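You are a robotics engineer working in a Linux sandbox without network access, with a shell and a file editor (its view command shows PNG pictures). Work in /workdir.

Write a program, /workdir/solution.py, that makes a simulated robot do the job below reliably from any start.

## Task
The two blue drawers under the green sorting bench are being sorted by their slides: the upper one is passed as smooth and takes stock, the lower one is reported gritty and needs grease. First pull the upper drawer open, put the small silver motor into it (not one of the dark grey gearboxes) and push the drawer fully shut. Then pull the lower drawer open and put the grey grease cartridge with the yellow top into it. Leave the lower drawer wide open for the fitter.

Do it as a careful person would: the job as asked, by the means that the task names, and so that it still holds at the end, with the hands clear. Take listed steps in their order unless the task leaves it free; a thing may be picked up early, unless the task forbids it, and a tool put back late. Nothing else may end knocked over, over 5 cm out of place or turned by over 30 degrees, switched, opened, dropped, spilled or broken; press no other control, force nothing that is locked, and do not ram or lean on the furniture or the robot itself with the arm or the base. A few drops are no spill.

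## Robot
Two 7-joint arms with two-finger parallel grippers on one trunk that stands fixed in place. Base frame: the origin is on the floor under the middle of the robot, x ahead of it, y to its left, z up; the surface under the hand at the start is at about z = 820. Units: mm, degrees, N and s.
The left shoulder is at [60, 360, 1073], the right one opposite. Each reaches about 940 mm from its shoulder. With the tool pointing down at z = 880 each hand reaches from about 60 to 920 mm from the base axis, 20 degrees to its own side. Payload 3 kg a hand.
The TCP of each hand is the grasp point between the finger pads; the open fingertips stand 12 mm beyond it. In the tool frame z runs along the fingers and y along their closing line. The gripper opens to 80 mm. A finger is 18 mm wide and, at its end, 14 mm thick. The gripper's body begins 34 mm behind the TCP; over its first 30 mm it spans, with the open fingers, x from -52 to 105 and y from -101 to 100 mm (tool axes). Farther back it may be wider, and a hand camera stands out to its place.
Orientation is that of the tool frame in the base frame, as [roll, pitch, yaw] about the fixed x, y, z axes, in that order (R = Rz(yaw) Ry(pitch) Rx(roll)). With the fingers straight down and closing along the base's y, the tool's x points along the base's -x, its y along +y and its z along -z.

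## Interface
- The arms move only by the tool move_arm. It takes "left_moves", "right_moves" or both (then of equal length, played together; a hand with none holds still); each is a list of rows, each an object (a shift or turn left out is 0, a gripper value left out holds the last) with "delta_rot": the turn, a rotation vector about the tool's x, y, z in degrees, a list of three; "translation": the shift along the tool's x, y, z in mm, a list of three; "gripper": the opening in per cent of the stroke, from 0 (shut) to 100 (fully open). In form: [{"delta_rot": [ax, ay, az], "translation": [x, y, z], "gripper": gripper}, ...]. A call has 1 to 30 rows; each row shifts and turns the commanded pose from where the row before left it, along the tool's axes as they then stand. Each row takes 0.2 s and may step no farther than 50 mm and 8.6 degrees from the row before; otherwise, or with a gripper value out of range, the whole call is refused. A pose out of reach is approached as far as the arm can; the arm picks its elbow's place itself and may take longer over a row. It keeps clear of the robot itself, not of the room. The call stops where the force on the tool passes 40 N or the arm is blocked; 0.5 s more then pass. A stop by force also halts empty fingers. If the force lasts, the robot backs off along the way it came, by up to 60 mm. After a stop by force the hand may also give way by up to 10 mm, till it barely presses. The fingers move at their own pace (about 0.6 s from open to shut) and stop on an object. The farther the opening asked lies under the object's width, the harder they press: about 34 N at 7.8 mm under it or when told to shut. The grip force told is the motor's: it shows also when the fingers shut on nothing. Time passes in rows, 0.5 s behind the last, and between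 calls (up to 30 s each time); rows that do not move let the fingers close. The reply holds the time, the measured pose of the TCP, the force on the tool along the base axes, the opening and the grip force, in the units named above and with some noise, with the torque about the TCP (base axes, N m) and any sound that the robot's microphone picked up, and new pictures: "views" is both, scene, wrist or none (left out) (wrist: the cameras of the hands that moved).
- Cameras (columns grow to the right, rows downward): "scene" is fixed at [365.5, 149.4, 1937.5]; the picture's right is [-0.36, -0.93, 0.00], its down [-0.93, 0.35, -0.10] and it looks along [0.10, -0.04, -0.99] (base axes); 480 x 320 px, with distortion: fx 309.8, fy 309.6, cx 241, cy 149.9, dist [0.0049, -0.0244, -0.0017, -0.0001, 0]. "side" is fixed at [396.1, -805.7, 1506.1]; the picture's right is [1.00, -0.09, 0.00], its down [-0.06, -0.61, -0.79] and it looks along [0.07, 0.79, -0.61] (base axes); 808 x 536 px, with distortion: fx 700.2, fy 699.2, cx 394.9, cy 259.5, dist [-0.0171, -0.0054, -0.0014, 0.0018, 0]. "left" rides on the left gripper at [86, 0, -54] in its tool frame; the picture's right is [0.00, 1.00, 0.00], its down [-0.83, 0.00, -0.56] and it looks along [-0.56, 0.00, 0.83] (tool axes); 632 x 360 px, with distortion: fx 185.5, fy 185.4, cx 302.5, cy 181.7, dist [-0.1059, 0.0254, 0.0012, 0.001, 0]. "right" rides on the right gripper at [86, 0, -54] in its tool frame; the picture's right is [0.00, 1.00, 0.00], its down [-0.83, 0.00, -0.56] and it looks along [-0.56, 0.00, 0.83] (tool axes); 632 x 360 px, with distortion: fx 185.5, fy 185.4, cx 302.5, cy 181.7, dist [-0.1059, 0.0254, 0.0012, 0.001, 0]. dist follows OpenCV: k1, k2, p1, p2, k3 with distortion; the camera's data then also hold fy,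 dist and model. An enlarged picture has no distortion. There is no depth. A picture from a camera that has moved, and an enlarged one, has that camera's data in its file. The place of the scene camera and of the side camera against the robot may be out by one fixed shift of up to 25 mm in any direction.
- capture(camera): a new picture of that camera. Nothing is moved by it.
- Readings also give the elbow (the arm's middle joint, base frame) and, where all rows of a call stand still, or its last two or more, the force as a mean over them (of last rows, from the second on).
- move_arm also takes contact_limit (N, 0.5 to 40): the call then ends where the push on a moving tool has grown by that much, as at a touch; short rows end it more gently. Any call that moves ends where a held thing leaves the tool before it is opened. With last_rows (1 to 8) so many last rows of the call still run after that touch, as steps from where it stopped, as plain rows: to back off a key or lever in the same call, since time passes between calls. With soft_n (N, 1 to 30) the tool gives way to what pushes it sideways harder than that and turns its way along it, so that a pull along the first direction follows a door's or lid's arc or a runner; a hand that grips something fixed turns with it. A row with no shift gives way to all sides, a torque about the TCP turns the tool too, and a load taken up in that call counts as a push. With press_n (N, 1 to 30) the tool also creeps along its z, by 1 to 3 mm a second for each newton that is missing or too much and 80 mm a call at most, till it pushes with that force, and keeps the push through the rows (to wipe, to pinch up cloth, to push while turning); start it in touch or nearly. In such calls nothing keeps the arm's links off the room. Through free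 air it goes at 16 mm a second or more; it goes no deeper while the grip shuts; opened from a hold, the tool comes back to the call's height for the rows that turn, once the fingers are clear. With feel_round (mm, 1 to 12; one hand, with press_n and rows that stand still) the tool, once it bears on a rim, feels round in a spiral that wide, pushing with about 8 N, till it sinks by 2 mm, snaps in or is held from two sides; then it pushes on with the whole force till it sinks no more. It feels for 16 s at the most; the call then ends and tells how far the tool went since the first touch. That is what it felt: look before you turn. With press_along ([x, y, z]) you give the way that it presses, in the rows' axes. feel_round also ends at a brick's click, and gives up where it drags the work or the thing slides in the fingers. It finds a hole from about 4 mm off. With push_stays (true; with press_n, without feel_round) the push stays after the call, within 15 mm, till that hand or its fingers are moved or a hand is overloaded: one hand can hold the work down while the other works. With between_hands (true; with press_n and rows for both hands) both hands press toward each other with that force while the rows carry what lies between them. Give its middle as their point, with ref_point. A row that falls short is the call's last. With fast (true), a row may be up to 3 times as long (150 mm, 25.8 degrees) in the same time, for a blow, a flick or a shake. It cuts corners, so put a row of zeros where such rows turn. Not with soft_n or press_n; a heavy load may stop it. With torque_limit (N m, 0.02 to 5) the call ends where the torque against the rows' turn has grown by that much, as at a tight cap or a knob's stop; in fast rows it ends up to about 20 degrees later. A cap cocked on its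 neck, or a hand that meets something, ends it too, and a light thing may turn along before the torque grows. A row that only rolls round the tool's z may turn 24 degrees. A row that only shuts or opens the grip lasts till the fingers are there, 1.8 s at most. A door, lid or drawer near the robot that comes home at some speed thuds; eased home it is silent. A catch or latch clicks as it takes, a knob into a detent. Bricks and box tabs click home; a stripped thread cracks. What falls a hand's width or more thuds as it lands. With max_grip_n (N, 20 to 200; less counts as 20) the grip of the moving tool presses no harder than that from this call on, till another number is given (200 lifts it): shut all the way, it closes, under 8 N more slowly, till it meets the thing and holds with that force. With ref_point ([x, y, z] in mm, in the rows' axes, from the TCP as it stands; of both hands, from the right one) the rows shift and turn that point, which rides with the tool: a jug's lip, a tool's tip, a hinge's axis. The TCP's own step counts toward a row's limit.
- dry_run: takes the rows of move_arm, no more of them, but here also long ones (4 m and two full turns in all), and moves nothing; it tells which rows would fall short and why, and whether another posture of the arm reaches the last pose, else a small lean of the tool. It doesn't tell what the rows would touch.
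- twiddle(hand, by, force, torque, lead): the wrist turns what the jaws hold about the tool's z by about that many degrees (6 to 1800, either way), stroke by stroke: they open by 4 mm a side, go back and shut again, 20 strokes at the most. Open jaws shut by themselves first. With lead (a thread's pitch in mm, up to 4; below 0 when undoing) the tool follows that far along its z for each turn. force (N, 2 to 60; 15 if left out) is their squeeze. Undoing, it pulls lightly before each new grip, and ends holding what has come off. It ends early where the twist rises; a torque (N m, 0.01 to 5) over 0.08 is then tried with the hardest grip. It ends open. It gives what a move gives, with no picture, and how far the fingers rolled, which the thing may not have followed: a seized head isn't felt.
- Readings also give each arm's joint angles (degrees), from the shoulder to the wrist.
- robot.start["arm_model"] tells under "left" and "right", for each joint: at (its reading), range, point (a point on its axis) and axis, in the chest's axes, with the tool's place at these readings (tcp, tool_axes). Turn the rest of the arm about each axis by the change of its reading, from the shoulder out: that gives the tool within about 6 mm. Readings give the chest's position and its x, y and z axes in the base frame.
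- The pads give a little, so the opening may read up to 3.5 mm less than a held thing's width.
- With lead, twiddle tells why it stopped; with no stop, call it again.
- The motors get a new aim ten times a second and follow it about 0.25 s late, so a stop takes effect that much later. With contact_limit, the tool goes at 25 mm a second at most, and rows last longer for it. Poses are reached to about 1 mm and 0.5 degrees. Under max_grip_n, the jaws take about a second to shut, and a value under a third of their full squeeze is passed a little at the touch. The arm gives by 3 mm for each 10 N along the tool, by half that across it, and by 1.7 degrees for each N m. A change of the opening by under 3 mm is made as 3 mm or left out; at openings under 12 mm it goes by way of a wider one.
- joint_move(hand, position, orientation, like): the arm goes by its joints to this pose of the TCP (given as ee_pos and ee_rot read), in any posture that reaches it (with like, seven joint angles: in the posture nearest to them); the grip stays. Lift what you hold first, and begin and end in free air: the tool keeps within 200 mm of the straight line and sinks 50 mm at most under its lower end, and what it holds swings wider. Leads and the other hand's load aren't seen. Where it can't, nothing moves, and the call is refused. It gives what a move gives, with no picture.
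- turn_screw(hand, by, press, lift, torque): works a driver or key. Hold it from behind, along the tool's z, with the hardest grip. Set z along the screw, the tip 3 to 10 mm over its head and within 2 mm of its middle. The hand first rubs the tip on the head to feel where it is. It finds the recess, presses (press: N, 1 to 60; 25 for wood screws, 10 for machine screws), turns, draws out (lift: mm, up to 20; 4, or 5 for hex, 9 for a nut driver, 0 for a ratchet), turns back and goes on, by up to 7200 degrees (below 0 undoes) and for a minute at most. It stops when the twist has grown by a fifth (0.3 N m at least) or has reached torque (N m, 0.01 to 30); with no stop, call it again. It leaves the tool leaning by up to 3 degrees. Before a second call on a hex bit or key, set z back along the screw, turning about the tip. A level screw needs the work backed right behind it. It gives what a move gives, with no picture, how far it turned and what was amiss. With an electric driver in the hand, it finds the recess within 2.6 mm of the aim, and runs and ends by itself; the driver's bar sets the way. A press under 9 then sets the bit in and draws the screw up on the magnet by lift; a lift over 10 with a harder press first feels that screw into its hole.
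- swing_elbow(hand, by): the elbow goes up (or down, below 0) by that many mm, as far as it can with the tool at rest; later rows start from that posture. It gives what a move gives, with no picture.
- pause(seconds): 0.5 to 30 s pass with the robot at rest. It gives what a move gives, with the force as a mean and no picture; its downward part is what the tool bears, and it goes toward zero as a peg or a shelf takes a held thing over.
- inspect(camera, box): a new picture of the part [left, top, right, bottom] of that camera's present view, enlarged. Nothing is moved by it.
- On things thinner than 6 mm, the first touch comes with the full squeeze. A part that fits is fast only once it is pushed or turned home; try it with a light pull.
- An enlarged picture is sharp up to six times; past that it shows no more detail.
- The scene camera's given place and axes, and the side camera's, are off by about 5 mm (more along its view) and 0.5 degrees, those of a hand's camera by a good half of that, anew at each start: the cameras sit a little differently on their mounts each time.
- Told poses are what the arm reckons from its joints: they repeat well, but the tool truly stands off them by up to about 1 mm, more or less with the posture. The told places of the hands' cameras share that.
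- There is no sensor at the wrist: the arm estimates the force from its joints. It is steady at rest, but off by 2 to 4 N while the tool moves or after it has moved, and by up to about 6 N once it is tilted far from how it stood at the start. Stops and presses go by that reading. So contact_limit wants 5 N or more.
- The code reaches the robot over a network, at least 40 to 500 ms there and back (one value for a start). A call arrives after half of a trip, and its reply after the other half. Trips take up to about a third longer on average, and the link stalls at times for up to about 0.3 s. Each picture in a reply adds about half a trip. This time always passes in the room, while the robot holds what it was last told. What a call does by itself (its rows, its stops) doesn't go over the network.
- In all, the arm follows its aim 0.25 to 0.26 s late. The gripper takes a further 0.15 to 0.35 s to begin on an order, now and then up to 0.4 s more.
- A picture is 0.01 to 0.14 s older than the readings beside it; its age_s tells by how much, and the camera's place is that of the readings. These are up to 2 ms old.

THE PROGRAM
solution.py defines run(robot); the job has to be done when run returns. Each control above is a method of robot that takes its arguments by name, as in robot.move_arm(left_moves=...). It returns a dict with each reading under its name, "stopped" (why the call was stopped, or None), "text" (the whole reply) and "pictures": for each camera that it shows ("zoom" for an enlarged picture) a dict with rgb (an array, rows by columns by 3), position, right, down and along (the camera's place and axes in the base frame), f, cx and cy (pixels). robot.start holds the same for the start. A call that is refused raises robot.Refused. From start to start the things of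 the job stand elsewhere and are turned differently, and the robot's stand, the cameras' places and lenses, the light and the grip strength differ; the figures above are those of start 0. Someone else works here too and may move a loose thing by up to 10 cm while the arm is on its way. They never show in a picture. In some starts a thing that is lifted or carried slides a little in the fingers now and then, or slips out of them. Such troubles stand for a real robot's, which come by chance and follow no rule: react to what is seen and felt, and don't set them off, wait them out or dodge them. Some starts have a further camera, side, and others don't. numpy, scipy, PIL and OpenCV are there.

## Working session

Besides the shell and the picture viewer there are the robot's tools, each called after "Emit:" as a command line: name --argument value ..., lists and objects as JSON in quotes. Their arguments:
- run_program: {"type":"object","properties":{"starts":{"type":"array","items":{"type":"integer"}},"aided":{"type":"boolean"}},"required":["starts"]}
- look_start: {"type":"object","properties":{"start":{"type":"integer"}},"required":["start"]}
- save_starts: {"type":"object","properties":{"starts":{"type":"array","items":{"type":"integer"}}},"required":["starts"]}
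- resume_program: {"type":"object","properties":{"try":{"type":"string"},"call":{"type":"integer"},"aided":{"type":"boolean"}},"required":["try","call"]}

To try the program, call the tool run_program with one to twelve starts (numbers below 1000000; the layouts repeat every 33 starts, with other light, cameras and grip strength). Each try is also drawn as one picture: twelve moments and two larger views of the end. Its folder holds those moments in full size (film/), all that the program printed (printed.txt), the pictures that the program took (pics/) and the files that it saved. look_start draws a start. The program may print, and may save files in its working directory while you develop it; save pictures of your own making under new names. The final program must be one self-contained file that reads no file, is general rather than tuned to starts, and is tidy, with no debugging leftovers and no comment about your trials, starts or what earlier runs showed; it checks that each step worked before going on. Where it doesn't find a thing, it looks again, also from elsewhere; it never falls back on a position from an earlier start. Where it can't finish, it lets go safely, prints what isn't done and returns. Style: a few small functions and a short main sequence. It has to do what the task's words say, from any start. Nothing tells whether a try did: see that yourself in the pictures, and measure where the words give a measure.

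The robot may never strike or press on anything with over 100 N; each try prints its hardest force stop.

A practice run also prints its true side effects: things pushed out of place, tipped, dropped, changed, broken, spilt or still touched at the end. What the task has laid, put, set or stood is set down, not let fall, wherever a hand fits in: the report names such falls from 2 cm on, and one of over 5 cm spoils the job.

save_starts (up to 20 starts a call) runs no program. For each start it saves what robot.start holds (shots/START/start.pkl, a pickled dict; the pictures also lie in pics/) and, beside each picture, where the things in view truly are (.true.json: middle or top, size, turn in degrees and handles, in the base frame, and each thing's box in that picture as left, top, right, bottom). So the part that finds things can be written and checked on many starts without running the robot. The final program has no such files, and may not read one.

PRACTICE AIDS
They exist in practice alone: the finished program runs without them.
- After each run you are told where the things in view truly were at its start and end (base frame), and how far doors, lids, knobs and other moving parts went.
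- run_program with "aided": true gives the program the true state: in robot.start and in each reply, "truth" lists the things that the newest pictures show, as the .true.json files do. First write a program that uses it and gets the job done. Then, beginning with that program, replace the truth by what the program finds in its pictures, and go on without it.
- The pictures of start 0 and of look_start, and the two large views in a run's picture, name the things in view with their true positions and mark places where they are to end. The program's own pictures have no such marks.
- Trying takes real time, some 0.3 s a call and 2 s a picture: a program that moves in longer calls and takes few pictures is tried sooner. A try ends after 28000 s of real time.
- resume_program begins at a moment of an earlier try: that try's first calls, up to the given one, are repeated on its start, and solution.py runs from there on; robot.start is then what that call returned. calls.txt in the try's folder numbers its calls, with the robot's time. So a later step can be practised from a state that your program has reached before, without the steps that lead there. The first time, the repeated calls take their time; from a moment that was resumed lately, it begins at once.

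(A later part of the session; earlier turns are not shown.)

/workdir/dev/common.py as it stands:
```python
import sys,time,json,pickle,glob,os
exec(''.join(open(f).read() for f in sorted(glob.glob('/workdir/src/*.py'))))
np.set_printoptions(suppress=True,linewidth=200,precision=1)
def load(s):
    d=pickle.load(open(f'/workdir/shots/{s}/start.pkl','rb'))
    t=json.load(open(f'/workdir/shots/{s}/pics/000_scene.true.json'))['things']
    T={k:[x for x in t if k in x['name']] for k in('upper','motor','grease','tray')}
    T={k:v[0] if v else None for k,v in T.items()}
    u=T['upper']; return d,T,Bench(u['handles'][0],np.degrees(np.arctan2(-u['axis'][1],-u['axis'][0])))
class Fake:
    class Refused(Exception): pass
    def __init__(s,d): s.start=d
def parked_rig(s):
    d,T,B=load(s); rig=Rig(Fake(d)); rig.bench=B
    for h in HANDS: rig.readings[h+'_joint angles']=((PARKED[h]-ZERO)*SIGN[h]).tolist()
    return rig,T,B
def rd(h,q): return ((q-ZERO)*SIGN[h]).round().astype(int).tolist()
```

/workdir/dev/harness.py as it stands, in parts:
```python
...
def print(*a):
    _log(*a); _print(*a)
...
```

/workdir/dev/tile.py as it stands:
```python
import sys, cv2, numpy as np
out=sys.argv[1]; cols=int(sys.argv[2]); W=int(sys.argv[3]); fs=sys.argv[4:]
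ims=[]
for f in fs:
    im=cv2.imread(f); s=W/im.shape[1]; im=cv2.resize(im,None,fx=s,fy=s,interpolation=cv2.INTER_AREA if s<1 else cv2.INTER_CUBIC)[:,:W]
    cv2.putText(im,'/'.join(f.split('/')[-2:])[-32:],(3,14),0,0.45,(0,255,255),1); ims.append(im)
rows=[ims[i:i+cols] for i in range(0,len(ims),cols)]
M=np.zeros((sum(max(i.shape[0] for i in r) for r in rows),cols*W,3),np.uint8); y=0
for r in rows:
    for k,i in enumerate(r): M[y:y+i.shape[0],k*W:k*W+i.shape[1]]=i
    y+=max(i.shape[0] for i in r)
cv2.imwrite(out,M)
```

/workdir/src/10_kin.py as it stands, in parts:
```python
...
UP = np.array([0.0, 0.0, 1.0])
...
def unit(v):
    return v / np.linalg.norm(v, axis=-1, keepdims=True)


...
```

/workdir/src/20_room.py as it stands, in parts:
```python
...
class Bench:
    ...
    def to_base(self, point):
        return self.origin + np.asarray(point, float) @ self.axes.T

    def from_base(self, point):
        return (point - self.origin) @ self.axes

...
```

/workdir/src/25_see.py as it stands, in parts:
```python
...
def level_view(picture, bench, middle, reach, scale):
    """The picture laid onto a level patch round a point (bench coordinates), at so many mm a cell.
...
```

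Emit:
run_program --starts '[2,5,9,14,17,18,22,28]' --aided true

```text
start 2: the program ran to its end; ended at 442 s after 205 calls; force stops 0; side effects: none; picture: runs/006_start2/film.png
truly, at the start (base frame, mm): sorting bench upper drawer middle [842.0, 30.0, 680.0], slid to 0.0 (shut 0.0, open 416.0); pinion motor middle [730.0, -191.0, 841.0], turned 166.0 degrees; sorting bench second drawer middle [842.0, 30.0, 547.0], slid to 0.0 (shut 0.0, open 416.0); grease cartridge middle [885.0, 113.0, 865.0], turned 33.0 degrees; brass pulley middle [765.0, 482.0, 831.0], turned 7.0 degrees; parts tray middle [802.0, -100.0, 828.0], turned -90.0 degrees; brass pulley middle [807.0, 478.0, 831.0], turned -84.0 degrees; parts bin middle [830.0, 480.0, 855.0], turned -90.0 degrees; brass pulley middle [763.0, 520.0, 831.0], turned -157.0 degrees; brass pulley middle [806.0, 521.0, 831.0], turned -111.0 degrees; brass pulley middle [854.0, 480.0, 831.0], turned 143.0 degrees; brass pulley middle [851.0, 520.0, 831.0], turned 89.0 degrees; brass pulley middle [897.0, 479.0, 831.0], turned 108.0 degrees
truly, at the end (base frame, mm): sorting bench upper drawer middle [842.0, 30.0, 680.0], slid to -0.0 (shut 0.0, open 416.0); sorting bench second drawer middle [438.0, 30.0, 547.0], slid to 404.4 (shut 0.0, open 416.0); grease cartridge middle [432.0, 31.0, 559.0], turned 9.0 degrees; sorting bench second drawer floor top [516.0, 30.0, 514.0], turned -90.0 degrees
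truly, parts that move: sorting bench upper drawer slides from 0 (shut) to 416 (open) mm: 0 at the start, 0 to 335.5 on the way, -0 at the end; sorting bench second drawer slides from 0 (shut) to 416 (open) mm: 0 at the start, 0 to 404.4 on the way, 404.4 at the end
  REFUSED joint_move right it found no way there; nothing moved
motor grip True 24.3 31.1
STOP stopped in row 9 (right hand): the held thing left the tool; the commanded pose is now the measured one 0.0
lying {'name': 'pinion motor', 'centre': [384.0, 8.0, 659.0], 'size': [29.0, 25.0, 37.0], 'yaw': 78.0, 'tilt': 90, 'foot_top_z': [640.0, 678.0]} [-226.  -22.  659.]
shut at 0.4000000000000341
  REFUSED joint_move left it found no way there; nothing moved
  REFUSED joint_move left it found no way there; nothing moved
grease grip True 35.3 30.9
set [-0.1  0.1 -1.1] 35.2

start 5: the program ran to its end; ended at 229 s after 111 calls; force stops 0; side effects: none; picture: runs/006_start5/film.png
truly, at the start (base frame, mm): sorting bench upper drawer middle [716.0, 404.0, 680.0], slid to 0.0 (shut 0.0, open 416.0); pinion motor middle [908.0, 284.0, 841.0], turned -149.0 degrees; sorting bench second drawer middle [716.0, 404.0, 547.0], slid to 0.0 (shut 0.0, open 416.0); grease cartridge middle [549.0, 281.0, 865.0], turned -55.0 degrees; brass pulley middle [342.0, 669.0, 831.0], turned 52.0 degrees; brass pulley middle [374.0, 697.0, 831.0], turned -39.0 degrees; parts bin middle [389.0, 714.0, 855.0], turned -45.0 degrees; brass pulley middle [406.0, 731.0, 831.0], turned -172.0 degrees; brass pulley middle [314.0, 695.0, 831.0], turned -112.0 degrees
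truly, at the end (base frame, mm): sorting bench upper drawer middle [716.0, 404.0, 680.0], slid to 0.0 (shut 0.0, open 416.0); sorting bench second drawer middle [431.0, 120.0, 547.0], slid to 402.6 (shut 0.0, open 416.0); grease cartridge middle [427.0, 115.0, 559.0], turned -80.0 degrees; sorting bench second drawer floor top [486.0, 175.0, 514.0], turned -45.0 degrees
truly, parts that move: sorting bench upper drawer slides from 0 (shut) to 416 (open) mm: 0 at the start, 0 to 332.5 on the way, 0 at the end; sorting bench second drawer slides from 0 (shut) to 416 (open) mm: 0 at the start, 0 to 402.6 on the way, 402.6 at the end
motor grip True 24.3 20.6
set [-0.6 -0.3  0.5] 24.3
shut at -3.4648232278141045
grease grip True 35.7 21.2
set [ 0.3 -0.1  0. ] 35.7

start 9: the program ran to its end; ended at 203 s after 122 calls; force stops 0; side effects: none; picture: runs/006_start9/film.png
truly, at the start (base frame, mm): sorting bench upper drawer middle [892.0, 369.0, 680.0], slid to 0.0 (shut 0.0, open 416.0); pinion motor middle [907.0, 207.0, 841.0], turned 51.0 degrees; sorting bench second drawer middle [892.0, 369.0, 547.0], slid to 0.0 (shut 0.0, open 416.0); grease cartridge middle [833.0, 380.0, 865.0], turned 134.0 degrees; brass pulley middle [545.0, 604.0, 831.0], turned 138.0 degrees; brass pulley middle [519.0, 634.0, 831.0], turned 52.0 degrees; brass pulley middle [491.0, 660.0, 831.0], turned -112.0 degrees; brass pulley middle [579.0, 636.0, 831.0], turned 58.0 degrees; brass pulley middle [551.0, 661.0, 831.0], turned -39.0 degrees; parts bin middle [566.0, 679.0, 855.0], turned -45.0 degrees
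truly, at the end (base frame, mm): sorting bench upper drawer middle [892.0, 369.0, 680.0], slid to -0.0 (shut 0.0, open 416.0); sorting bench second drawer middle [606.0, 83.0, 547.0], slid to 404.8 (shut 0.0, open 416.0); grease cartridge middle [603.0, 79.0, 559.0], turned 99.0 degrees; sorting bench second drawer floor top [661.0, 138.0, 514.0], turned -45.0 degrees
truly, parts that move: sorting bench upper drawer slides from 0 (shut) to 416 (open) mm: 0 at the start, 0 to 331.4 on the way, -0 at the end; sorting bench second drawer slides from 0 (shut) to 416 (open) mm: 0 at the start, 0 to 404.8 on the way, 404.8 at the end
motor grip True 26.8 26.2
set [ 0.4  0.4 -0.6] 24.2
shut at -0.7071067811865586
grease grip True 35.6 25.9
STOP stopped in row 5 (left hand): the held thing left the tool; the commanded pose is now the measured one 0.0
lying {'name': 'grease cartridge', 'centre': [603.0, 79.0, 559.0], 'size': [36.0, 35.0, 90.0], 'yaw': 99.0, 'tilt': 0, 'foot_top_z': [514.0, 604.0]} [-177.48380208   -0.70710678  559.        ]

start 14: the program ran to its end; ended at 310 s after 157 calls; force stops 0; side effects: none; picture: runs/006_start14/film.png
truly, at the start (base frame, mm): sorting bench upper drawer middle [786.0, 334.0, 680.0], slid to 0.0 (shut 0.0, open 416.0); pinion motor middle [953.0, 175.0, 841.0], turned -55.0 degrees; sorting bench second drawer middle [786.0, 334.0, 547.0], slid to 0.0 (shut 0.0, open 416.0); grease cartridge middle [686.0, 417.0, 865.0], turned -176.0 degrees; brass pulley middle [473.0, 601.0, 831.0], turned 58.0 degrees; brass pulley middle [412.0, 599.0, 831.0], turned 52.0 degrees; brass pulley middle [445.0, 626.0, 831.0], turned -39.0 degrees; parts bin middle [460.0, 643.0, 855.0], turned -45.0 degrees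; brass pulley middle [504.0, 632.0, 831.0], turned -90.0 degrees; brass pulley middle [384.0, 624.0, 831.0], turned -112.0 degrees; brass pulley middle [476.0, 660.0, 831.0], turned -172.0 degrees; brass pulley middle [414.0, 656.0, 831.0], turned -66.0 degrees; brass pulley middle [535.0, 661.0, 831.0], turned 97.0 degrees
truly, at the end (base frame, mm): sorting bench upper drawer middle [786.0, 334.0, 680.0], slid to 0.0 (shut 0.0, open 416.0); sorting bench second drawer middle [501.0, 48.0, 547.0], slid to 403.8 (shut 0.0, open 416.0); grease cartridge middle [629.0, 263.0, 865.0], turned 170.0 degrees; sorting bench second drawer floor top [556.0, 103.0, 514.0], turned -45.0 degrees
truly, parts that move: sorting bench upper drawer slides from 0 (shut) to 416 (open) mm: 0 at the start, 0 to 336.2 on the way, 0 at the end; sorting bench second drawer slides from 0 (shut) to 416 (open) mm: 0 at the start, 0 to 403.8 on the way, 403.8 at the end
motor grip True 24.0 25.3
set [-0.6 -0.7 -1. ] 24.0
shut at 0.1414213562372737
grease grip True 35.2 25.8
STOP stopped in row 6 (left hand): the held thing left the tool; the commanded pose is now the measured one 0.0
grease grip True 35.2 25.8
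STOP stopped in row 3 (left hand): the held thing left the tool; the commanded pose is now the measured one 0.0
grease grip True 35.2 26.1
STOP stopped in row 1 (left hand): the held thing left the tool; the commanded pose is now the measured one 0.0

start 17: the program ran to its end; ended at 206 s after 107 calls; force stops 0; side effects: none; picture: runs/006_start17/film.png
truly, at the start (base frame, mm): sorting bench upper drawer middle [687.0, -221.0, 680.0], slid to 0.0 (shut 0.0, open 416.0); pinion motor middle [674.0, -533.0, 841.0], turned -32.0 degrees; sorting bench second drawer middle [687.0, -221.0, 547.0], slid to 0.0 (shut 0.0, open 416.0); grease cartridge middle [646.0, -117.0, 865.0], turned -120.0 degrees; parts tray middle [695.0, -412.0, 828.0], turned -135.0 degrees
truly, at the end (base frame, mm): sorting bench upper drawer middle [687.0, -221.0, 680.0], slid to -0.0 (shut 0.0, open 416.0); sorting bench second drawer middle [402.0, 65.0, 547.0], slid to 404.0 (shut 0.0, open 416.0); grease cartridge middle [398.0, 68.0, 559.0], turned -121.0 degrees; sorting bench second drawer floor top [457.0, 10.0, 514.0], turned -135.0 degrees; tote box middle [767.0, -697.0, 1332.0], turned -137.0 degrees
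truly, parts that move: sorting bench upper drawer slides from 0 (shut) to 416 (open) mm: 0 at the start, 0 to 305.8 on the way, -0 at the end; sorting bench second drawer slides from 0 (shut) to 416 (open) mm: 0 at the start, 0 to 404 on the way, 404 at the end
motor grip True 23.8 30.4
set [ 0.6 -1.  -0.3] 23.8
shut at -0.424264068711798
grease grip True 35.5 29.7
set [ 0.3 -0.3 -0.3] 35.3

start 18: the program ran to its end; ended at 287 s after 151 calls; force stops 0; side effects: grease spare was dropped, not set down; grease cartridge was let fall 7 cm into its place; picture: runs/006_start18/film.png
truly, at the start (base frame, mm): sorting bench upper drawer middle [786.0, 404.0, 680.0], slid to 0.0 (shut 0.0, open 416.0); pinion motor middle [941.0, 247.0, 841.0], turned -149.0 degrees; sorting bench second drawer middle [786.0, 404.0, 547.0], slid to 0.0 (shut 0.0, open 416.0); grease cartridge middle [828.0, 570.0, 865.0], turned -118.0 degrees; brass pulley middle [473.0, 672.0, 831.0], turned 58.0 degrees; brass pulley middle [445.0, 697.0, 831.0], turned -39.0 degrees; parts bin middle [460.0, 714.0, 855.0], turned -45.0 degrees; brass pulley middle [504.0, 702.0, 831.0], turned -90.0 degrees; brass pulley middle [414.0, 727.0, 831.0], turned -66.0 degrees
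truly, at the end (base frame, mm): sorting bench upper drawer middle [786.0, 404.0, 680.0], slid to 0.0 (shut 0.0, open 416.0); sorting bench second drawer middle [502.0, 120.0, 547.0], slid to 402.2 (shut 0.0, open 416.0); grease cartridge middle [786.0, 619.0, 838.0], turned -138.0 degrees; sorting bench second drawer floor top [557.0, 175.0, 514.0], turned -45.0 degrees
truly, parts that move: sorting bench upper drawer slides from 0 (shut) to 416 (open) mm: 0 at the start, 0 to 334.3 on the way, 0 at the end; sorting bench second drawer slides from 0 (shut) to 416 (open) mm: 0 at the start, 0 to 402.2 on the way, 402.2 at the end
motor grip True 24.3 26.9
STOP stopped in row 10 (left hand): the held thing left the tool; the commanded pose is now the measured one 0.0
motor grip True 24.3 27.2
set [0.2 0.7 2.2] 24.3
shut at -0.07071067811862441
grease grip True 35.7 26.7
STOP stopped in row 1 (left hand): the held thing left the tool; the commanded pose is now the measured one 0.0
lying {'name': 'grease cartridge', 'centre': [786.0, 619.0, 838.0], 'size': [36.0, 35.0, 90.0], 'yaw': -138.0, 'tilt': 90, 'foot_top_z': [814.0, 862.0]} [383.95898218 152.02795796 838.        ]

start 22: the program ran to its end; ended at 209 s after 124 calls; force stops 0; side effects: grease spare was dropped, not set down; grease cartridge was let fall 37 cm into its place; picture: runs/006_start22/film.png
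truly, at the start (base frame, mm): sorting bench upper drawer middle [786.0, 334.0, 680.0], slid to 0.0 (shut 0.0, open 416.0); pinion motor middle [938.0, 179.0, 841.0], turned 148.0 degrees; sorting bench second drawer middle [786.0, 334.0, 547.0], slid to 0.0 (shut 0.0, open 416.0); grease cartridge middle [590.0, 259.0, 865.0], turned 157.0 degrees; parts tray middle [822.0, 186.0, 828.0], turned -45.0 degrees
truly, at the end (base frame, mm): sorting bench upper drawer middle [786.0, 334.0, 680.0], slid to 0.0 (shut 0.0, open 416.0); sorting bench second drawer middle [502.0, 50.0, 547.0], slid to 401.6 (shut 0.0, open 416.0); grease cartridge middle [607.0, 108.0, 532.0], turned -180.0 degrees; sorting bench second drawer floor top [558.0, 105.0, 514.0], turned -45.0 degrees
truly, parts that move: sorting bench upper drawer slides from 0 (shut) to 416 (open) mm: 0 at the start, 0 to 336 on the way, 0 at the end; sorting bench second drawer slides from 0 (shut) to 416 (open) mm: 0 at the start, 0 to 401.6 on the way, 401.6 at the end
motor grip True 23.7 44.9
set [ 0.4  0.  -0.8] 23.7
shut at -0.2828427124746824
grease grip True 36.1 43.8
STOP stopped in row 4 (left hand): the held thing left the tool; the commanded pose is now the measured one 0.0
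lying {'name': 'grease cartridge', 'centre': [607.0, 108.0, 532.0], 'size': [36.0, 35.0, 90.0], 'yaw': -180.0, 'tilt': 90, 'foot_top_z': [512.0, 553.0]} [-54.44722215 -33.23401872 532.        ]

start 28: the program ran to its end; ended at 252 s after 138 calls; force stops 0; side effects: none; picture: runs/006_start28/film.png
truly, at the start (base frame, mm): sorting bench upper drawer middle [857.0, 334.0, 680.0], slid to 0.0 (shut 0.0, open 416.0); pinion motor middle [963.0, 263.0, 841.0], turned 44.0 degrees; sorting bench second drawer middle [857.0, 334.0, 547.0], slid to 0.0 (shut 0.0, open 416.0); grease cartridge middle [819.0, 525.0, 865.0], turned 141.0 degrees; brass pulley middle [510.0, 568.0, 831.0], turned 138.0 degrees; brass pulley middle [544.0, 601.0, 831.0], turned 58.0 degrees; brass pulley middle [483.0, 599.0, 831.0], turned 52.0 degrees; brass pulley middle [575.0, 632.0, 831.0], turned -90.0 degrees; brass pulley middle [515.0, 626.0, 831.0], turned -39.0 degrees; parts bin middle [530.0, 643.0, 855.0], turned -45.0 degrees; brass pulley middle [455.0, 624.0, 831.0], turned -112.0 degrees; brass pulley middle [547.0, 660.0, 831.0], turned -172.0 degrees; brass pulley middle [606.0, 661.0, 831.0], turned 97.0 degrees; brass pulley middle [484.0, 656.0, 831.0], turned -66.0 degrees; brass pulley middle [579.0, 690.0, 831.0], turned 153.0 degrees; brass pulley middle [517.0, 686.0, 831.0], turned 134.0 degrees
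truly, at the end (base frame, mm): sorting bench upper drawer middle [857.0, 334.0, 680.0], slid to 0.0 (shut 0.0, open 416.0); sorting bench second drawer middle [573.0, 49.0, 547.0], slid to 401.9 (shut 0.0, open 416.0); grease cartridge middle [568.0, 45.0, 559.0], turned 97.0 degrees; sorting bench second drawer floor top [628.0, 105.0, 514.0], turned -45.0 degrees
truly, parts that move: sorting bench upper drawer slides from 0 (shut) to 416 (open) mm: 0 at the start, 0 to 335.2 on the way, 0 at the end; sorting bench second drawer slides from 0 (shut) to 416 (open) mm: 0 at the start, 0 to 401.9 on the way, 401.9 at the end
motor grip True 24.1 21.4
STOP stopped in row 10 (left hand): the held thing left the tool; the commanded pose is now the measured one 0.0
lying {'name': 'pinion motor', 'centre': [619.0, 62.0, 659.0], 'size': [29.0, 25.0, 37.0], 'yaw': 56.0, 'tilt': 90, 'foot_top_z': [640.0, 678.0]} [-128.69343418  -24.04163056  659.        ]
shut at -0.42426406871197564
grease grip True 35.1 20.7
set [ 0.2  0.1 -0.3] 35.1
```

```bash
cd /workdir; for s in 14 18 22 9 2 28; do echo "== $s"; grep -B5 -A3 'held thing left' runs/006_start$s/x_log.txt | grep -v '^STOP' | cut -c1-135 | sed 's/q\[[^]]*\]//' ; done
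```

```text
== 14
   238.6 move_ l b[220.0, 129.0, 907.2] F[0, -1, 0] w65.0 g0.1 
   240.7 move_ l b[219.9, 128.8, 891.6] F[1, -2, 0] w65.0 g0.0 
   242.3 move_ l b[220.1, 128.9, 891.9] F[1, -2, 0] w35.2 g25.8 
grease grip True 35.2 25.8
   244.0 move_ l b[220.2, 129.8, 936.4] F[2, -1, 2] w35.2 g26.6 
   246.1 move_ l b[126.4, 87.3, 937.4] F[1, -2, 2] w0.0 g18.6  stopped in row 6 (left hand): the held thing
   249.1 move_ l b[126.2, 87.3, 937.4] F[1, -2, 2] w60.2 g0.0 
   250.6 move_ l b[126.3, 87.7, 997.2] F[0, -1, 2] w60.2 g0.1 
   253.3 joint l b[163.7, 59.3, 1052.8] F[0, -4, 2] w60.2 g0.1  dq 1.7
--
   263.3 move_ l b[171.5, 109.3, 952.0] F[0, -2, 2] w65.2 g0.0 
   267.3 move_ l b[170.8, 108.8, 906.5] F[0, 0, 3] w65.2 g0.0 
   269.2 move_ l b[170.8, 109.0, 892.2] F[0, -2, 2] w65.2 g0.1 
   270.9 move_ l b[170.8, 109.0, 892.3] F[0, -2, 2] w35.2 g25.8 
grease grip True 35.2 25.8
   272.4 move_ l b[170.9, 108.5, 937.0] F[0, 0, 1] w0.0 g20.0  stopped in row 3 (left hand): the held thing
   275.5 move_ l b[170.7, 108.6, 937.2] F[0, 0, 1] w60.2 g0.1 
   277.0 move_ l b[170.8, 108.8, 997.0] F[0, -1, 1] w60.2 g0.2 
   280.4 joint l b[173.2, 43.8, 1117.7] F[1, -2, 2] w60.2 g0.1  dq 1.3
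--
   294.6 move_ l b[172.9, 109.4, 891.8] F[1, -2, 2] w65.2 g0.0 
   296.5 move_ l b[172.3, 108.6, 892.1] F[1, -1, 1] w35.2 g26.1 
grease grip True 35.2 26.1
   298.0 move_ l b[172.7, 109.4, 936.4] F[-1, -2, 0] w35.2 g26.1 
   300.1 move_ l b[70.3, 60.0, 937.7] F[0, 0, 1] w27.2 g0.0 
   300.9 move_ l b[67.5, 59.2, 937.4] F[0, -1, 2] w0.0 g19.7  stopped in row 1 (left hand): the held thing
   303.9 move_ l b[67.7, 59.3, 937.2] F[0, 0, 2] w60.2 g0.1 
   305.5 move_ l b[67.9, 59.8, 996.9] F[0, 0, 2] w60.2 g0.2 
   307.2 joint l b[118.9, 151.3, 1169.9] F[1, -2, 0] w60.2 g0.1  dq 5.5
== 18
    75.3 move_ l b[226.6, -215.8, 865.9] F[1, -1, 0] w54.9 g0.0 
    77.1 move_ l b[230.3, -220.4, 853.1] F[1, -2, 1] w54.9 g0.1 
    78.9 move_ l b[230.0, -220.6, 852.7] F[0, -2, 1] w24.3 g26.9 
motor grip True 24.3 26.9
    80.3 move_ l b[230.8, -220.5, 898.1] F[1, -2, 0] w24.3 g26.8 
    83.1 move_ l b[69.7, -119.2, 896.8] F[0, -2, 0] w0.0 g21.4  stopped in row 10 (left hand): the he
    85.8 move_ l b[69.7, -119.2, 896.7] F[0, -2, 2] w50.1 g0.0 
    87.2 move_ l b[69.2, -118.7, 956.4] F[1, 0, 0] w50.1 g0.1 
    89.9 joint l b[24.2, -104.2, 1090.2] F[0, -2, -1] w50.1 g0.0  dq 1.0
--
   264.0 move_ l b[378.4, 87.5, 906.5] F[0, 2, -1] w64.8 g0.1 
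   266.1 move_ l b[379.6, 87.8, 892.2] F[-1, -1, 0] w64.8 g0.1 
   267.9 move_ l b[379.9, 87.9, 891.7] F[-1, -2, -1] w35.7 g26.7 
grease grip True 35.7 26.7
   269.3 move_ l b[379.1, 88.2, 937.9] F[-1, -1, -1] w35.4 g0.1 
   270.1 move_ l b[374.3, 87.0, 938.0] F[0, 0, 0] w0.0 g21.4  stopped in row 1 (left hand): the held thing 
   272.8 move_ l b[374.4, 87.0, 937.8] F[0, -2, -1] w60.0 g0.1 
   274.1 move_ l b[373.8, 86.9, 996.9] F[0, 0, 0] w60.0 g0.0 
   276.8 joint l b[364.1, 86.3, 1032.5] F[1, 0, -2] w60.0 g0.0  dq 0.6
== 22
   192.4 move_ l b[39.7, 85.2, 891.3] F[-1, 1, 0] w64.6 g0.1 
   193.8 move_ l b[40.2, 85.1, 891.5] F[0, 1, 0] w36.1 g43.8 
grease grip True 36.1 43.8
   194.9 move_ l b[40.4, 86.7, 937.2] F[0, 1, -1] w36.1 g43.5 
   195.9 move_ l b[40.4, 58.7, 937.0] F[0, 1, -1] w36.1 g43.5 
   197.0 move_ l b[-20.2, 43.3, 937.2] F[0, 0, 0] w0.0 g23.6  heard: thud stopped in row 4 (left hand): t
   198.8 move_ l b[-20.0, 43.2, 937.3] F[0, 1, 0] w59.6 g0.1 
   199.9 move_ l b[-20.5, 43.3, 997.4] F[2, 0, -1] w59.6 g0.0 
   201.9 joint l b[-57.7, -7.8, 892.6] F[-1, 0, 0] w59.6 g0.1  dq 0.6
== 9
   186.4 move_ l b[198.1, 49.8, 891.5] F[1, 3, -1] w35.6 g25.9 
grease grip True 35.6 25.9
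   187.6 move_ l b[197.8, 49.4, 936.9] F[1, 1, -2] w35.6 g25.9 
   189.5 move_ l b[70.1, 49.9, 937.8] F[1, 2, -2] w35.6 g26.2 
   192.6 move_ l b[-177.4, 0.1, 935.7] F[1, 0, -1] w35.6 g26.0 
   193.9 move_ l b[-177.9, -0.4, 852.1] F[1, 0, -3] w0.0 g20.8  heard: thud stopped in row 5 (left hand): t
   195.7 move_ l b[-178.2, -0.6, 852.0] F[0, 1, -2] w60.3 g0.1 
   196.8 move_ l b[-178.3, 0.1, 912.5] F[0, 1, -3] w60.3 g0.1 
   198.9 joint l b[-207.7, -58.1, 810.7] F[-1, 0, -1] w60.3 g0.1  dq 1.0
== 2
   136.8 move_ r b[120.2, -221.1, 864.9] F[0, -1, 2] w55.0 g0.0 
   138.7 move_ r b[119.8, -221.3, 850.4] F[2, 0, 3] w55.0 g0.1 
   140.9 move_ r b[120.0, -220.7, 849.7] F[2, -1, 4] w24.3 g31.1 
motor grip True 24.3 31.1
   142.4 move_ r b[119.8, -220.7, 895.2] F[0, -3, 0] w24.3 g31.1 
   145.0 move_ r b[71.8, -64.5, 894.5] F[-1, -1, 1] w0.0 g21.5  stopped in row 9 (right hand): the held th
   147.4 move_ r b[72.2, -64.5, 894.4] F[-1, -1, 1] w50.0 g0.1 
   148.9 move_ r b[71.0, -64.7, 954.0] F[2, -2, 1] w50.0 g0.1 
   151.7 joint r b[-183.6, 27.1, 911.4] F[1, -1, 1] w50.0 g0.1  dq 0.4
== 28
    78.5 move_ l b[257.3, -125.1, 853.0] F[-2, 1, 1] w24.1 g21.4 
motor grip True 24.1 21.4
    79.8 move_ l b[255.8, -125.9, 897.4] F[-2, -1, 1] w24.1 g21.1 
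    82.4 move_ l b[69.9, -120.1, 898.9] F[-1, -2, -2] w24.1 g21.3 
    85.5 move_ l b[-142.7, -59.7, 899.1] F[-3, -1, 0] w24.1 g20.5 
    88.3 move_ l b[-143.1, -60.2, 702.5] F[-1, -1, 1] w0.0 g12.0  stopped in row 10 (left hand): the he
    90.1 move_ l b[-143.0, -60.2, 702.6] F[-1, -1, 1] w49.6 g0.0 
    91.3 move_ l b[-143.0, -59.8, 762.7] F[-1, -1, 0] w49.6 g0.0 
    93.5 joint l b[-122.1, -106.7, 836.2] F[-3, 0, 2] w49.6 g0.0  dq 1.6
```

```bash
cd /workdir; python dev/tile.py dev/t.png 3 632 runs/006_start14/x_lost{0,1,2}_grease.png runs/006_start18/x_lost0_motor.png runs/006_start18/x_over1_grease.png runs/006_start18/x_over1_grease_grease.png runs/006_start22/x_over1_grease.png runs/006_start22/x_over1_grease_grease.png runs/006_start2/x_over1_motor.png runs/006_start2/x_over1_motor_motor.png runs/006_start28/x_over1_motor.png runs/006_start28/x_over1_motor_motor.png
```

```text
(no output)
```

View /workdir/dev/t.png

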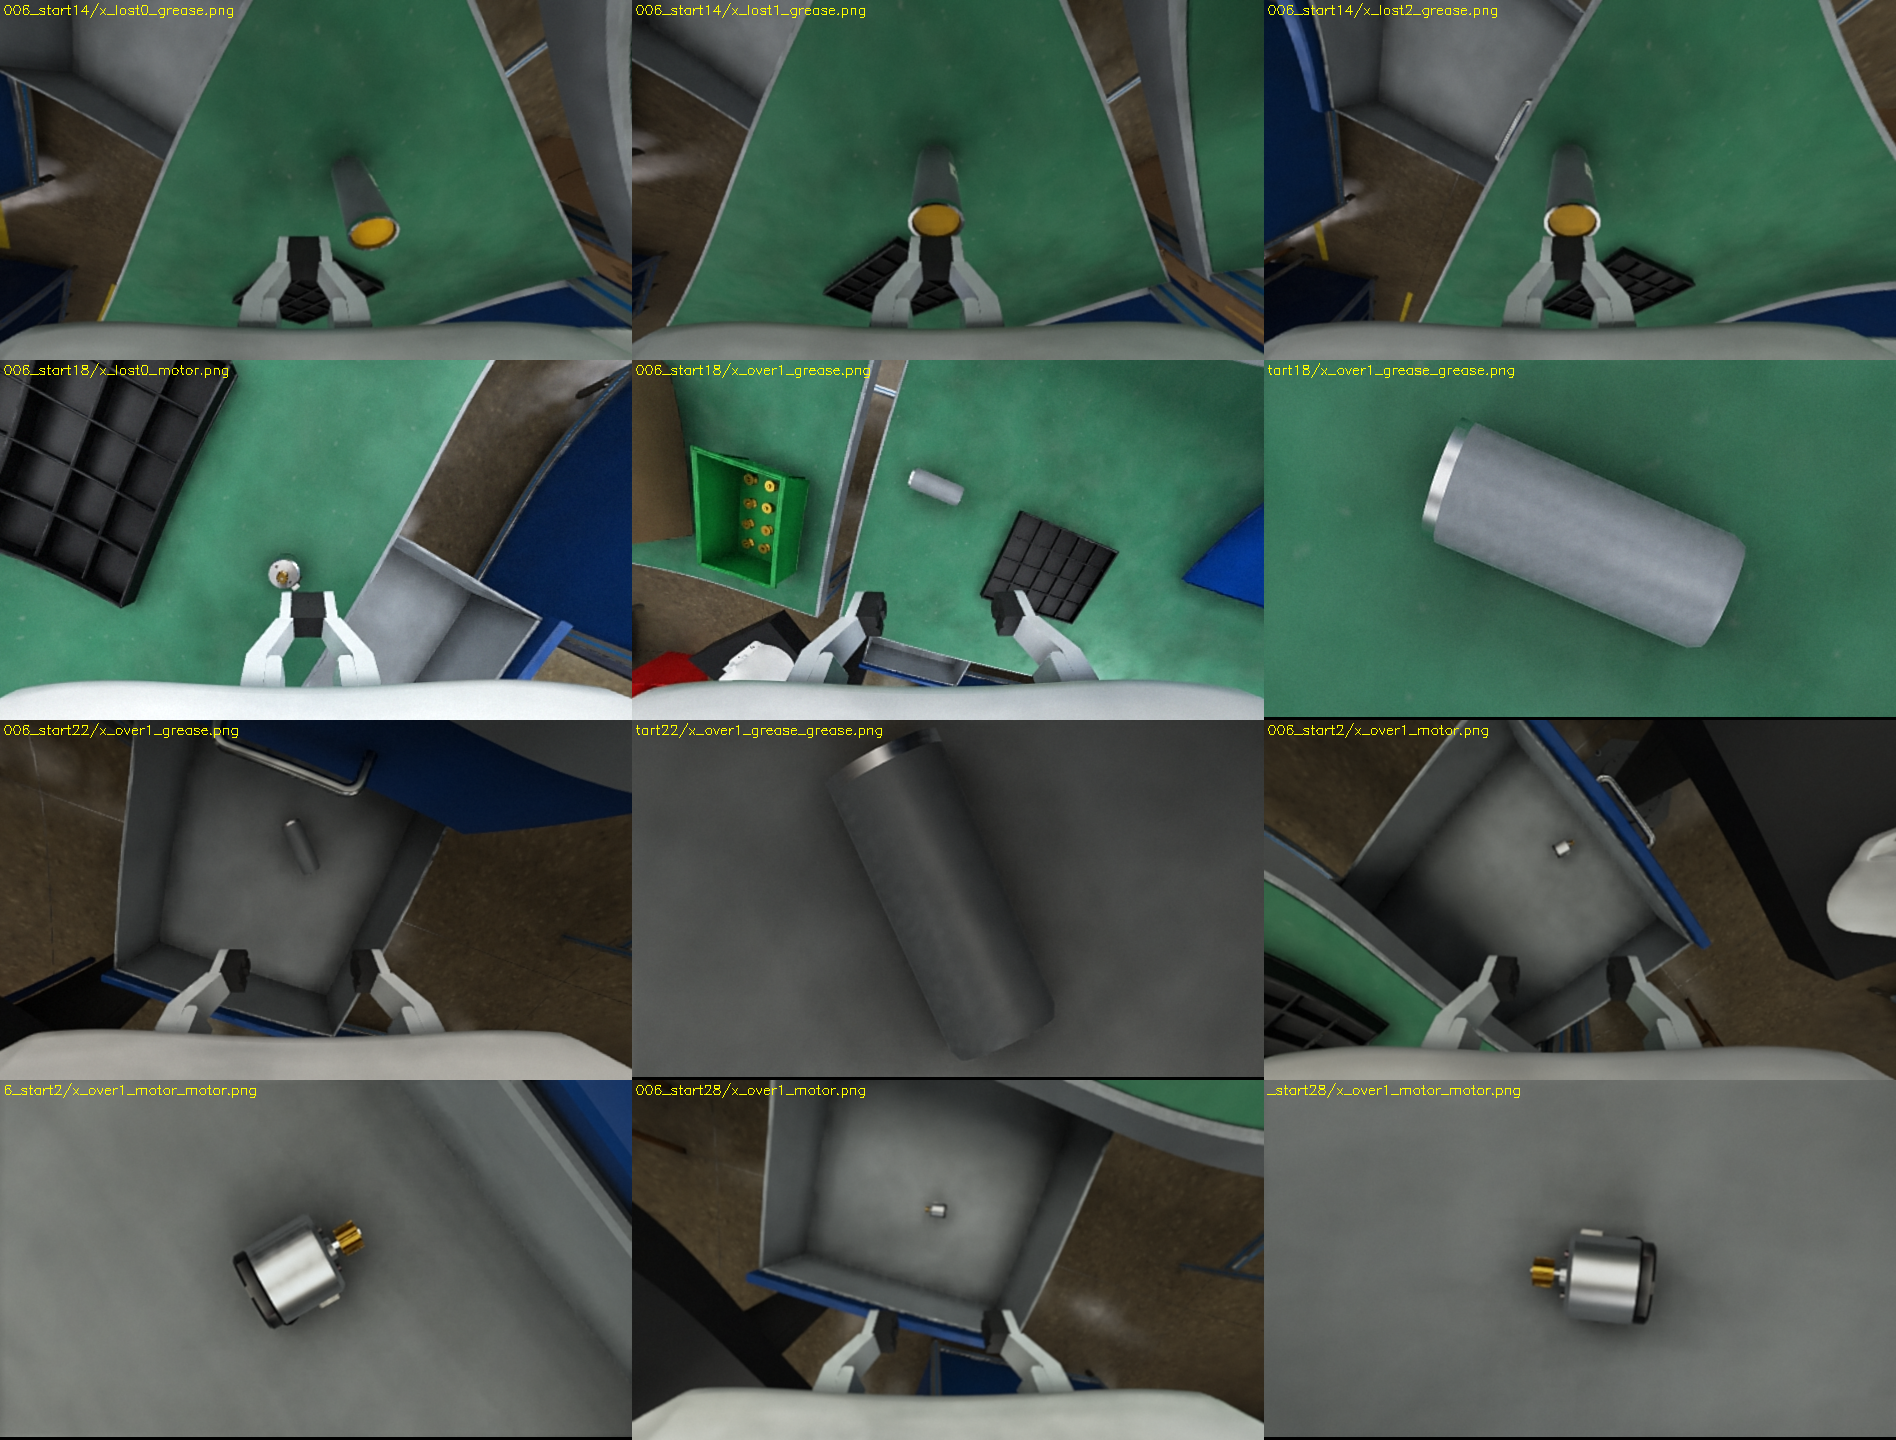

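```bash
cd /workdir; grep -B3 -A2 'REFUSED' runs/006_start2/x_log.txt | cut -c1-170; grep -n -i 'refus' runs/006_start2/calls.txt | cut -c1-300; sed -n 1,3p runs/006_start2/calls.txt | cut -c1-300; echo; for s in 2 5 9 14 17 18 22 28; do echo "== $s"; grep -A6 '^HOLD' runs/006_start$s/x_log.txt | grep -E '^HOLD' | cut -c1-60 | tr '\n' ';'; echo;  grep -A1 '^held' runs/006_start$s/x_log.txt | grep -o 'F\[[^]]*\]' | tr '\n' ' '; echo; grep -o 'dq [0-9.]*' runs/006_start$s/x_log.txt | sort -k2 -n | tail -3 | tr '\n' ' '; grep -c stopped runs/006_start$s/x_log.txt; done; grep -h 'heard' runs/006_start*/x_log.txt | cut -c1-200
```

```text
    36.9 joint l b[-119.2, 406.1, 1326.8] F[-1, 1, 1] w80.0 g0.0 q[-10, -18, 0, 100, 0, 98, -10] dq 0.2
    39.1 joint r b[-90.9, -243.4, 1114.9] F[0, -3, 0] w40.0 g0.0 q[-2, 5, 5, 109, 34, 100, 9] dq 6.5
    41.0 joint r b[-156.3, -66.8, 1009.6] F[1, -4, 0] w40.0 g0.0 q[-7, 27, 24, 119, 66, 100, 27] dq 0.2
  REFUSED joint_move right it found no way there; nothing moved
    43.2 move_ l b[-118.7, 406.3, 1326.9] F[-1, -1, 2] w40.0 g0.1 q[-10, -18, 0, 100, 0, 98, -10]
    45.1 joint r b[-90.7, -244.3, 1114.7] F[0, -2, 1] w40.0 g0.1 q[-13, 5, 16, 110, 33, 99, 9] dq 4.3
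--
   243.4 joint r b[3.3, -398.9, 1193.1] F[-2, -3, 1] w39.8 g0.1 q[19, 1, -7, 103, -38, 87, -38] dq 3.3
   246.2 joint r b[-118.4, -465.9, 1327.6] F[0, -1, 0] w39.8 g0.1 q[-9, -18, -1, 100, 0, 98, -10] dq 0.7
   248.8 joint l b[-128.1, 132.9, 1077.8] F[2, 1, 1] w39.9 g0.1 q[0, 11, 7, 112, 41, 106, 6] dq 2.4
  REFUSED joint_move left it found no way there; nothing moved
   250.4 move_ l b[-127.6, 133.4, 1077.9] F[2, 0, 1] w39.9 g0.0 q[0, 11, 7, 111, 41, 106, 6]
   252.3 joint l b[-188.7, 58.1, 1007.4] F[4, -1, 0] w39.9 g0.0 q[2, 26, 8, 122, 65, 115, 17] dq 0.8
  REFUSED joint_move left it found no way there; nothing moved
   254.0 move_ r b[-118.3, -465.5, 1327.3] F[2, -2, 2] w39.8 g0.1 q[-9, -18, 0, 100, 0, 98, -10]
   255.8 joint l b[-118.9, 209.5, 1112.4] F[4, -1, 1] w39.9 g0.1 q[-2, 4, 2, 111, 33, 106, 4] dq 2.5
1 3.1 s joint_move
2 5.0 s joint_move
3 6.9 s joint_move

== 2
HOLD left True 132.22222222222223 [ 0.81  0.57 -0.14];HOLD left True 167.03636363636366 [ 0.77  0.57 -0.28];HOLD right False 340.0 [ 0.  0. -1.];HOLD right False 138.31176470588235 [ 0.  0. -1.];HOLD right True 17.92500000000001 [ 0.77 -0.57 -0.28];HOLD right True 0.0 [ 0.98  0.   -0.17];HOLD right True 136.0 [ 0.94  0.34 -0.  ];HOLD left True 191.1428571428571 [ 0.82 -0.57 -0.  ];HOLD right False 408.0 [ 0.  0. -1.];
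F[12, -3, -2] F[11, -1, 0] F[12, -5, 2] F[-10, 2, 2] F[-11, -5, 3] F[-10, -4, -1] F[8, 0, -1] F[12, -3, -1] F[8, -2, 2] 
dq 5.5 dq 6.5 dq 8.5 4
== 5
HOLD left True 340.0 [ 0.81  0.57 -0.14];HOLD right True 0.0 [ 0.82  0.57 -0.  ];HOLD right True 291.4285714285714 [ 0.88  0.34 -0.32];HOLD right True 408.0 [ 0.82  0.57 -0.  ];
F[17, 6, 4] F[-19, 0, 4] F[8, 2, 1] F[8, -1, 1] 
dq 3.2 dq 3.8 dq 4.2 3
== 9
HOLD left True 340.0 [ 0.98 -0.   -0.17];HOLD left True 0.0 [ 0.98 -0.   -0.17];HOLD left True 369.1428571428571 [ 0.94  0.   -0.34];HOLD right True 408.0 [ 0.94  0.34 -0.  ];
F[11, -2, -4] F[-14, 3, 1] F[8, 6, 6] F[12, -3, -2] 
dq 3.1 dq 3.3 dq 4.0 4
== 14
HOLD right True 340.0 [ 0.94  0.34 -0.  ];HOLD right True 0.0 [ 0.94  0.34 -0.  ];HOLD right True 388.57142857142856 [ 0.88  0.34 -0.32];HOLD right True 408.0 [ 0.93  0.34 -0.16];
F[13, 4, -1] F[-8, -2, 0] F[11, -3, 4] F[12, 2, 0] 
dq 5.0 dq 5.5 dq 5.6 8
== 17
HOLD left True 310.0 [ 0.82 -0.57 -0.  ];HOLD left True 0.0 [ 0.82 -0.57 -0.  ];HOLD left True 408.0 [ 0.82 -0.57 -0.  ];
F[10, -3, 0] F[-11, 0, 0] F[11, -1, -3] 
dq 5.0 dq 5.0 dq 7.1 3
== 18
HOLD right True 340.0 [ 0.94  0.34 -0.  ];HOLD right True 0.0 [ 0.94  0.34 -0.  ];HOLD left True 291.4285714285714 [ 0.88  0.34 -0.32];HOLD right True 408.0 [ 0.94  0.34 -0.  ];
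F[15, 9, -4] F[-15, 3, 3] F[11, -8, 1] F[10, 5, 0] 
dq 6.1 dq 7.1 dq 9.2 6
== 22
HOLD right True 340.0 [ 0.94  0.34 -0.  ];HOLD right True 0.0 [ 0.94  0.34 -0.  ];HOLD right True 388.57142857142856 [ 0.88  0.34 -0.32];HOLD right True 408.0 [ 0.93  0.34 -0.16];
F[8, 5, -2] F[-7, 2, 2] F[15, -1, 1] F[16, 5, 2] 
dq 3.8 dq 4.5 dq 5.0 4
== 28
HOLD right True 340.0 [ 1. -0. -0.];HOLD right True 0.0 [ 0.94  0.34 -0.  ];HOLD left True 291.4285714285714 [ 0.88 -0.34 -0.32];HOLD right True 408.0 [ 0.94  0.34 -0.  ];
F[7, 2, -4] F[-13, -2, -5] F[9, 3, 5] F[10, 0, -8] 
dq 4.0 dq 4.5 dq 5.6 4
   120.1 move_ r b[-0.1, 0.4, 703.5] F[0, 2, 1] w10.8 g43.9 q[24, 74, 16, 79, 138, 59, 96] heard: thud stopped in row 17 (right hand): the force on the tool changed by as much as was asked; the comman
   197.0 move_ l b[-20.2, 43.3, 937.2] F[0, 0, 0] w0.0 g23.6 q[-11, 11, 30, 127, -9, 43, 5] heard: thud stopped in row 4 (left hand): the held thing left the tool; the commanded pose is now the measur
   126.8 move_ r b[3.3, 0.2, 703.5] F[-1, 1, -1] w11.1 g21.2 q[30, 77, 17, 74, 125, 59, 102] heard: thud stopped in row 21 (right hand): the force on the tool changed by as much as was asked; the comm
   193.9 move_ l b[-177.9, -0.4, 852.1] F[1, 0, -3] w0.0 g20.8 q[24, 28, 4, 114, -3, 38, 2] heard: thud stopped in row 5 (left hand): the held thing left the tool; the commanded pose is now the measur
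```

```bash
cd /workdir; cat > dev/pics.py <<'E'
exec(open('/workdir/dev/common.py').read())
def pic(path):
    p=pickle.load(open(path[:-4]+'.pkl','rb')); p['rgb']=cv2.imread(path)[:,:,::-1].copy(); return p
def bench_of(path):
    s=int(path.split('_start')[1].split('/')[0])%33
    return load(s)[2]
E
cat > dev/a1.py <<'E'
exec(open('/workdir/dev/pics.py').read())
for f in sorted(glob.glob('runs/006_start*/x_*_motor_motor.png')+glob.glob('runs/006_start*/x_*_grease_grease.png')):
    n=os.path.basename(f)
    if not n.startswith(('x_over0','x_pre0','x_set')): continue
    p=pic(f); B=bench_of(f); k='motor' if 'motor' in n else 'grease'; t=p['truth'][k]
    if t['tilt']>10: continue
    c=np.array(t['centre']); z=t['foot_top_z'][1]-(3 if k=='motor' else 3)
    m=B.from_base(np.array([*c[:2],z])); col,seen,pl=level_view(p,B,m,30,0.5)
    r,g,b=np.moveaxis(col,-1,0); y=((np.minimum(r,g*1.25)-b)/(r+g+b+30)>0.15)&(r>g*0.95)&seen
    e=B.to_base(pl[y].mean(0))-B.to_base(m); d=unit(B.to_base(m)-p['position'])
    rt=np.array(p['right']); fw=unit(np.cross(UP,rt))
    print(f[5:].split('/')[0],n[2:-4].ljust(22),'lean %2.0f'%np.degrees(np.arccos(-d[2])),'err right %5.1f fwd %5.1f'%(e@rt,e@fw),'area',int(y.sum()/4),'col',col[y].mean(0).round())
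E
python dev/a1.py
```

```text
006_start14 over0_grease_grease    lean  0 err right   0.3 fwd  -2.4 area 755 col [168. 131.  27.]
006_start14 over0_motor_motor      lean 13 err right  -0.8 fwd  -2.4 area 48 col [200. 177.  75.]
006_start14 pre0_grease_grease     lean 41 err right   0.8 fwd  -3.5 area 803 col [148. 109.  22.]
006_start14 pre0_motor_motor       lean  8 err right  -0.3 fwd  -2.0 area 41 col [209. 189.  82.]
006_start14 set_motor_motor        lean  5 err right  -0.4 fwd  -2.5 area 39 col [200. 173.  73.]
006_start17 over0_grease_grease    lean  0 err right   0.7 fwd  -1.5 area 730 col [169. 132.  27.]
006_start17 over0_motor_motor      lean  0 err right   3.2 fwd  -1.2 area 38 col [183. 154.  65.]
006_start17 pre0_grease_grease     lean 41 err right  -0.8 fwd  -1.5 area 770 col [149. 112.  25.]
006_start17 pre0_motor_motor       lean 39 err right   1.4 fwd   4.2 area 78 col [108.  82.  30.]
006_start17 set_grease_grease      lean 46 err right  -1.2 fwd  -1.1 area 777 col [114.  84.  16.]
006_start17 set_motor_motor        lean 43 err right   2.0 fwd   5.8 area 77 col [119.  96.  37.]
006_start18 over0_grease_grease    lean  0 err right   1.5 fwd   3.1 area 772 col [189. 162.  43.]
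006_start18 over0_motor_motor      lean  0 err right   1.2 fwd   4.1 area 32 col [244. 232. 115.]
006_start18 pre0_grease_grease     lean 41 err right   2.9 fwd   0.7 area 811 col [163. 127.  24.]
006_start18 pre0_motor_motor       lean  9 err right   1.6 fwd   3.8 area 42 col [205. 182.  80.]
006_start18 set_motor_motor        lean 42 err right   3.6 fwd   3.1 area 84 col [165. 145.  66.]
006_start2 over0_grease_grease    lean  0 err right  -2.4 fwd  -1.0 area 749 col [190. 145.  32.]
006_start2 over0_motor_motor      lean  0 err right  -0.3 fwd  -0.1 area 41 col [192. 165.  71.]
006_start2 pre0_grease_grease     lean 64 err right  -2.6 fwd  -5.1 area 770 col [184. 139.  43.]
006_start2 pre0_motor_motor       lean 38 err right  -2.7 fwd  -3.5 area 94 col [123.  97.  36.]
006_start2 set_grease_grease      lean 69 err right  -2.9 fwd  -5.7 area 805 col [169. 115.  22.]
006_start22 over0_grease_grease    lean  0 err right  -1.3 fwd   0.6 area 752 col [188. 147.  29.]
006_start22 over0_motor_motor      lean  0 err right  -0.5 fwd   2.1 area 36 col [225. 204.  90.]
006_start22 pre0_grease_grease     lean 41 err right  -1.3 fwd   0.3 area 754 col [173. 132.  38.]
006_start22 pre0_motor_motor       lean  4 err right  -0.5 fwd   4.1 area 39 col [192. 163.  68.]
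006_start22 set_motor_motor        lean  7 err right  -0.8 fwd   3.5 area 41 col [179. 148.  61.]
006_start28 over0_grease_grease    lean  0 err right   4.1 fwd  -2.3 area 730 col [185. 146.  33.]
006_start28 over0_motor_motor      lean 13 err right   3.5 fwd  -4.6 area 45 col [189. 168.  70.]
006_start28 pre0_grease_grease     lean 41 err right   2.1 fwd   0.8 area 738 col [138. 100.  13.]
006_start28 pre0_motor_motor       lean  4 err right   5.3 fwd  -0.7 area 34 col [223. 202.  89.]
006_start28 set_grease_grease      lean 46 err right   3.2 fwd   0.9 area 715 col [146. 108.  26.]
006_start5 over0_grease_grease    lean  0 err right   0.6 fwd   1.0 area 726 col [147. 118.  21.]
006_start5 over0_motor_motor      lean  0 err right   0.7 fwd   1.7 area 35 col [190. 169.  72.]
006_start5 pre0_grease_grease     lean 41 err right   0.1 fwd   2.1 area 713 col [139. 108.  29.]
006_start5 pre0_motor_motor       lean 61 err right   0.5 fwd   6.7 area 62 col [37. 30. 11.]
006_start5 set_grease_grease      lean 45 err right   0.0 fwd   1.8 area 710 col [110.  82.  21.]
006_start5 set_motor_motor        lean 64 err right   0.5 fwd   8.3 area 108 col [52. 40. 16.]
006_start9 over0_grease_grease    lean  0 err right   2.4 fwd  -0.5 area 739 col [163. 133.  33.]
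006_start9 over0_motor_motor      lean  0 err right   3.0 fwd  -2.2 area 36 col [205. 183.  78.]
006_start9 pre0_grease_grease     lean 41 err right   1.8 fwd   0.0 area 738 col [155. 119.  30.]
006_start9 pre0_motor_motor       lean 61 err right   0.1 fwd   6.1 area 91 col [56. 46. 20.]
006_start9 set_motor_motor        lean 66 err right   0.6 fwd   8.3 area 112 col [51. 40. 16.]
```

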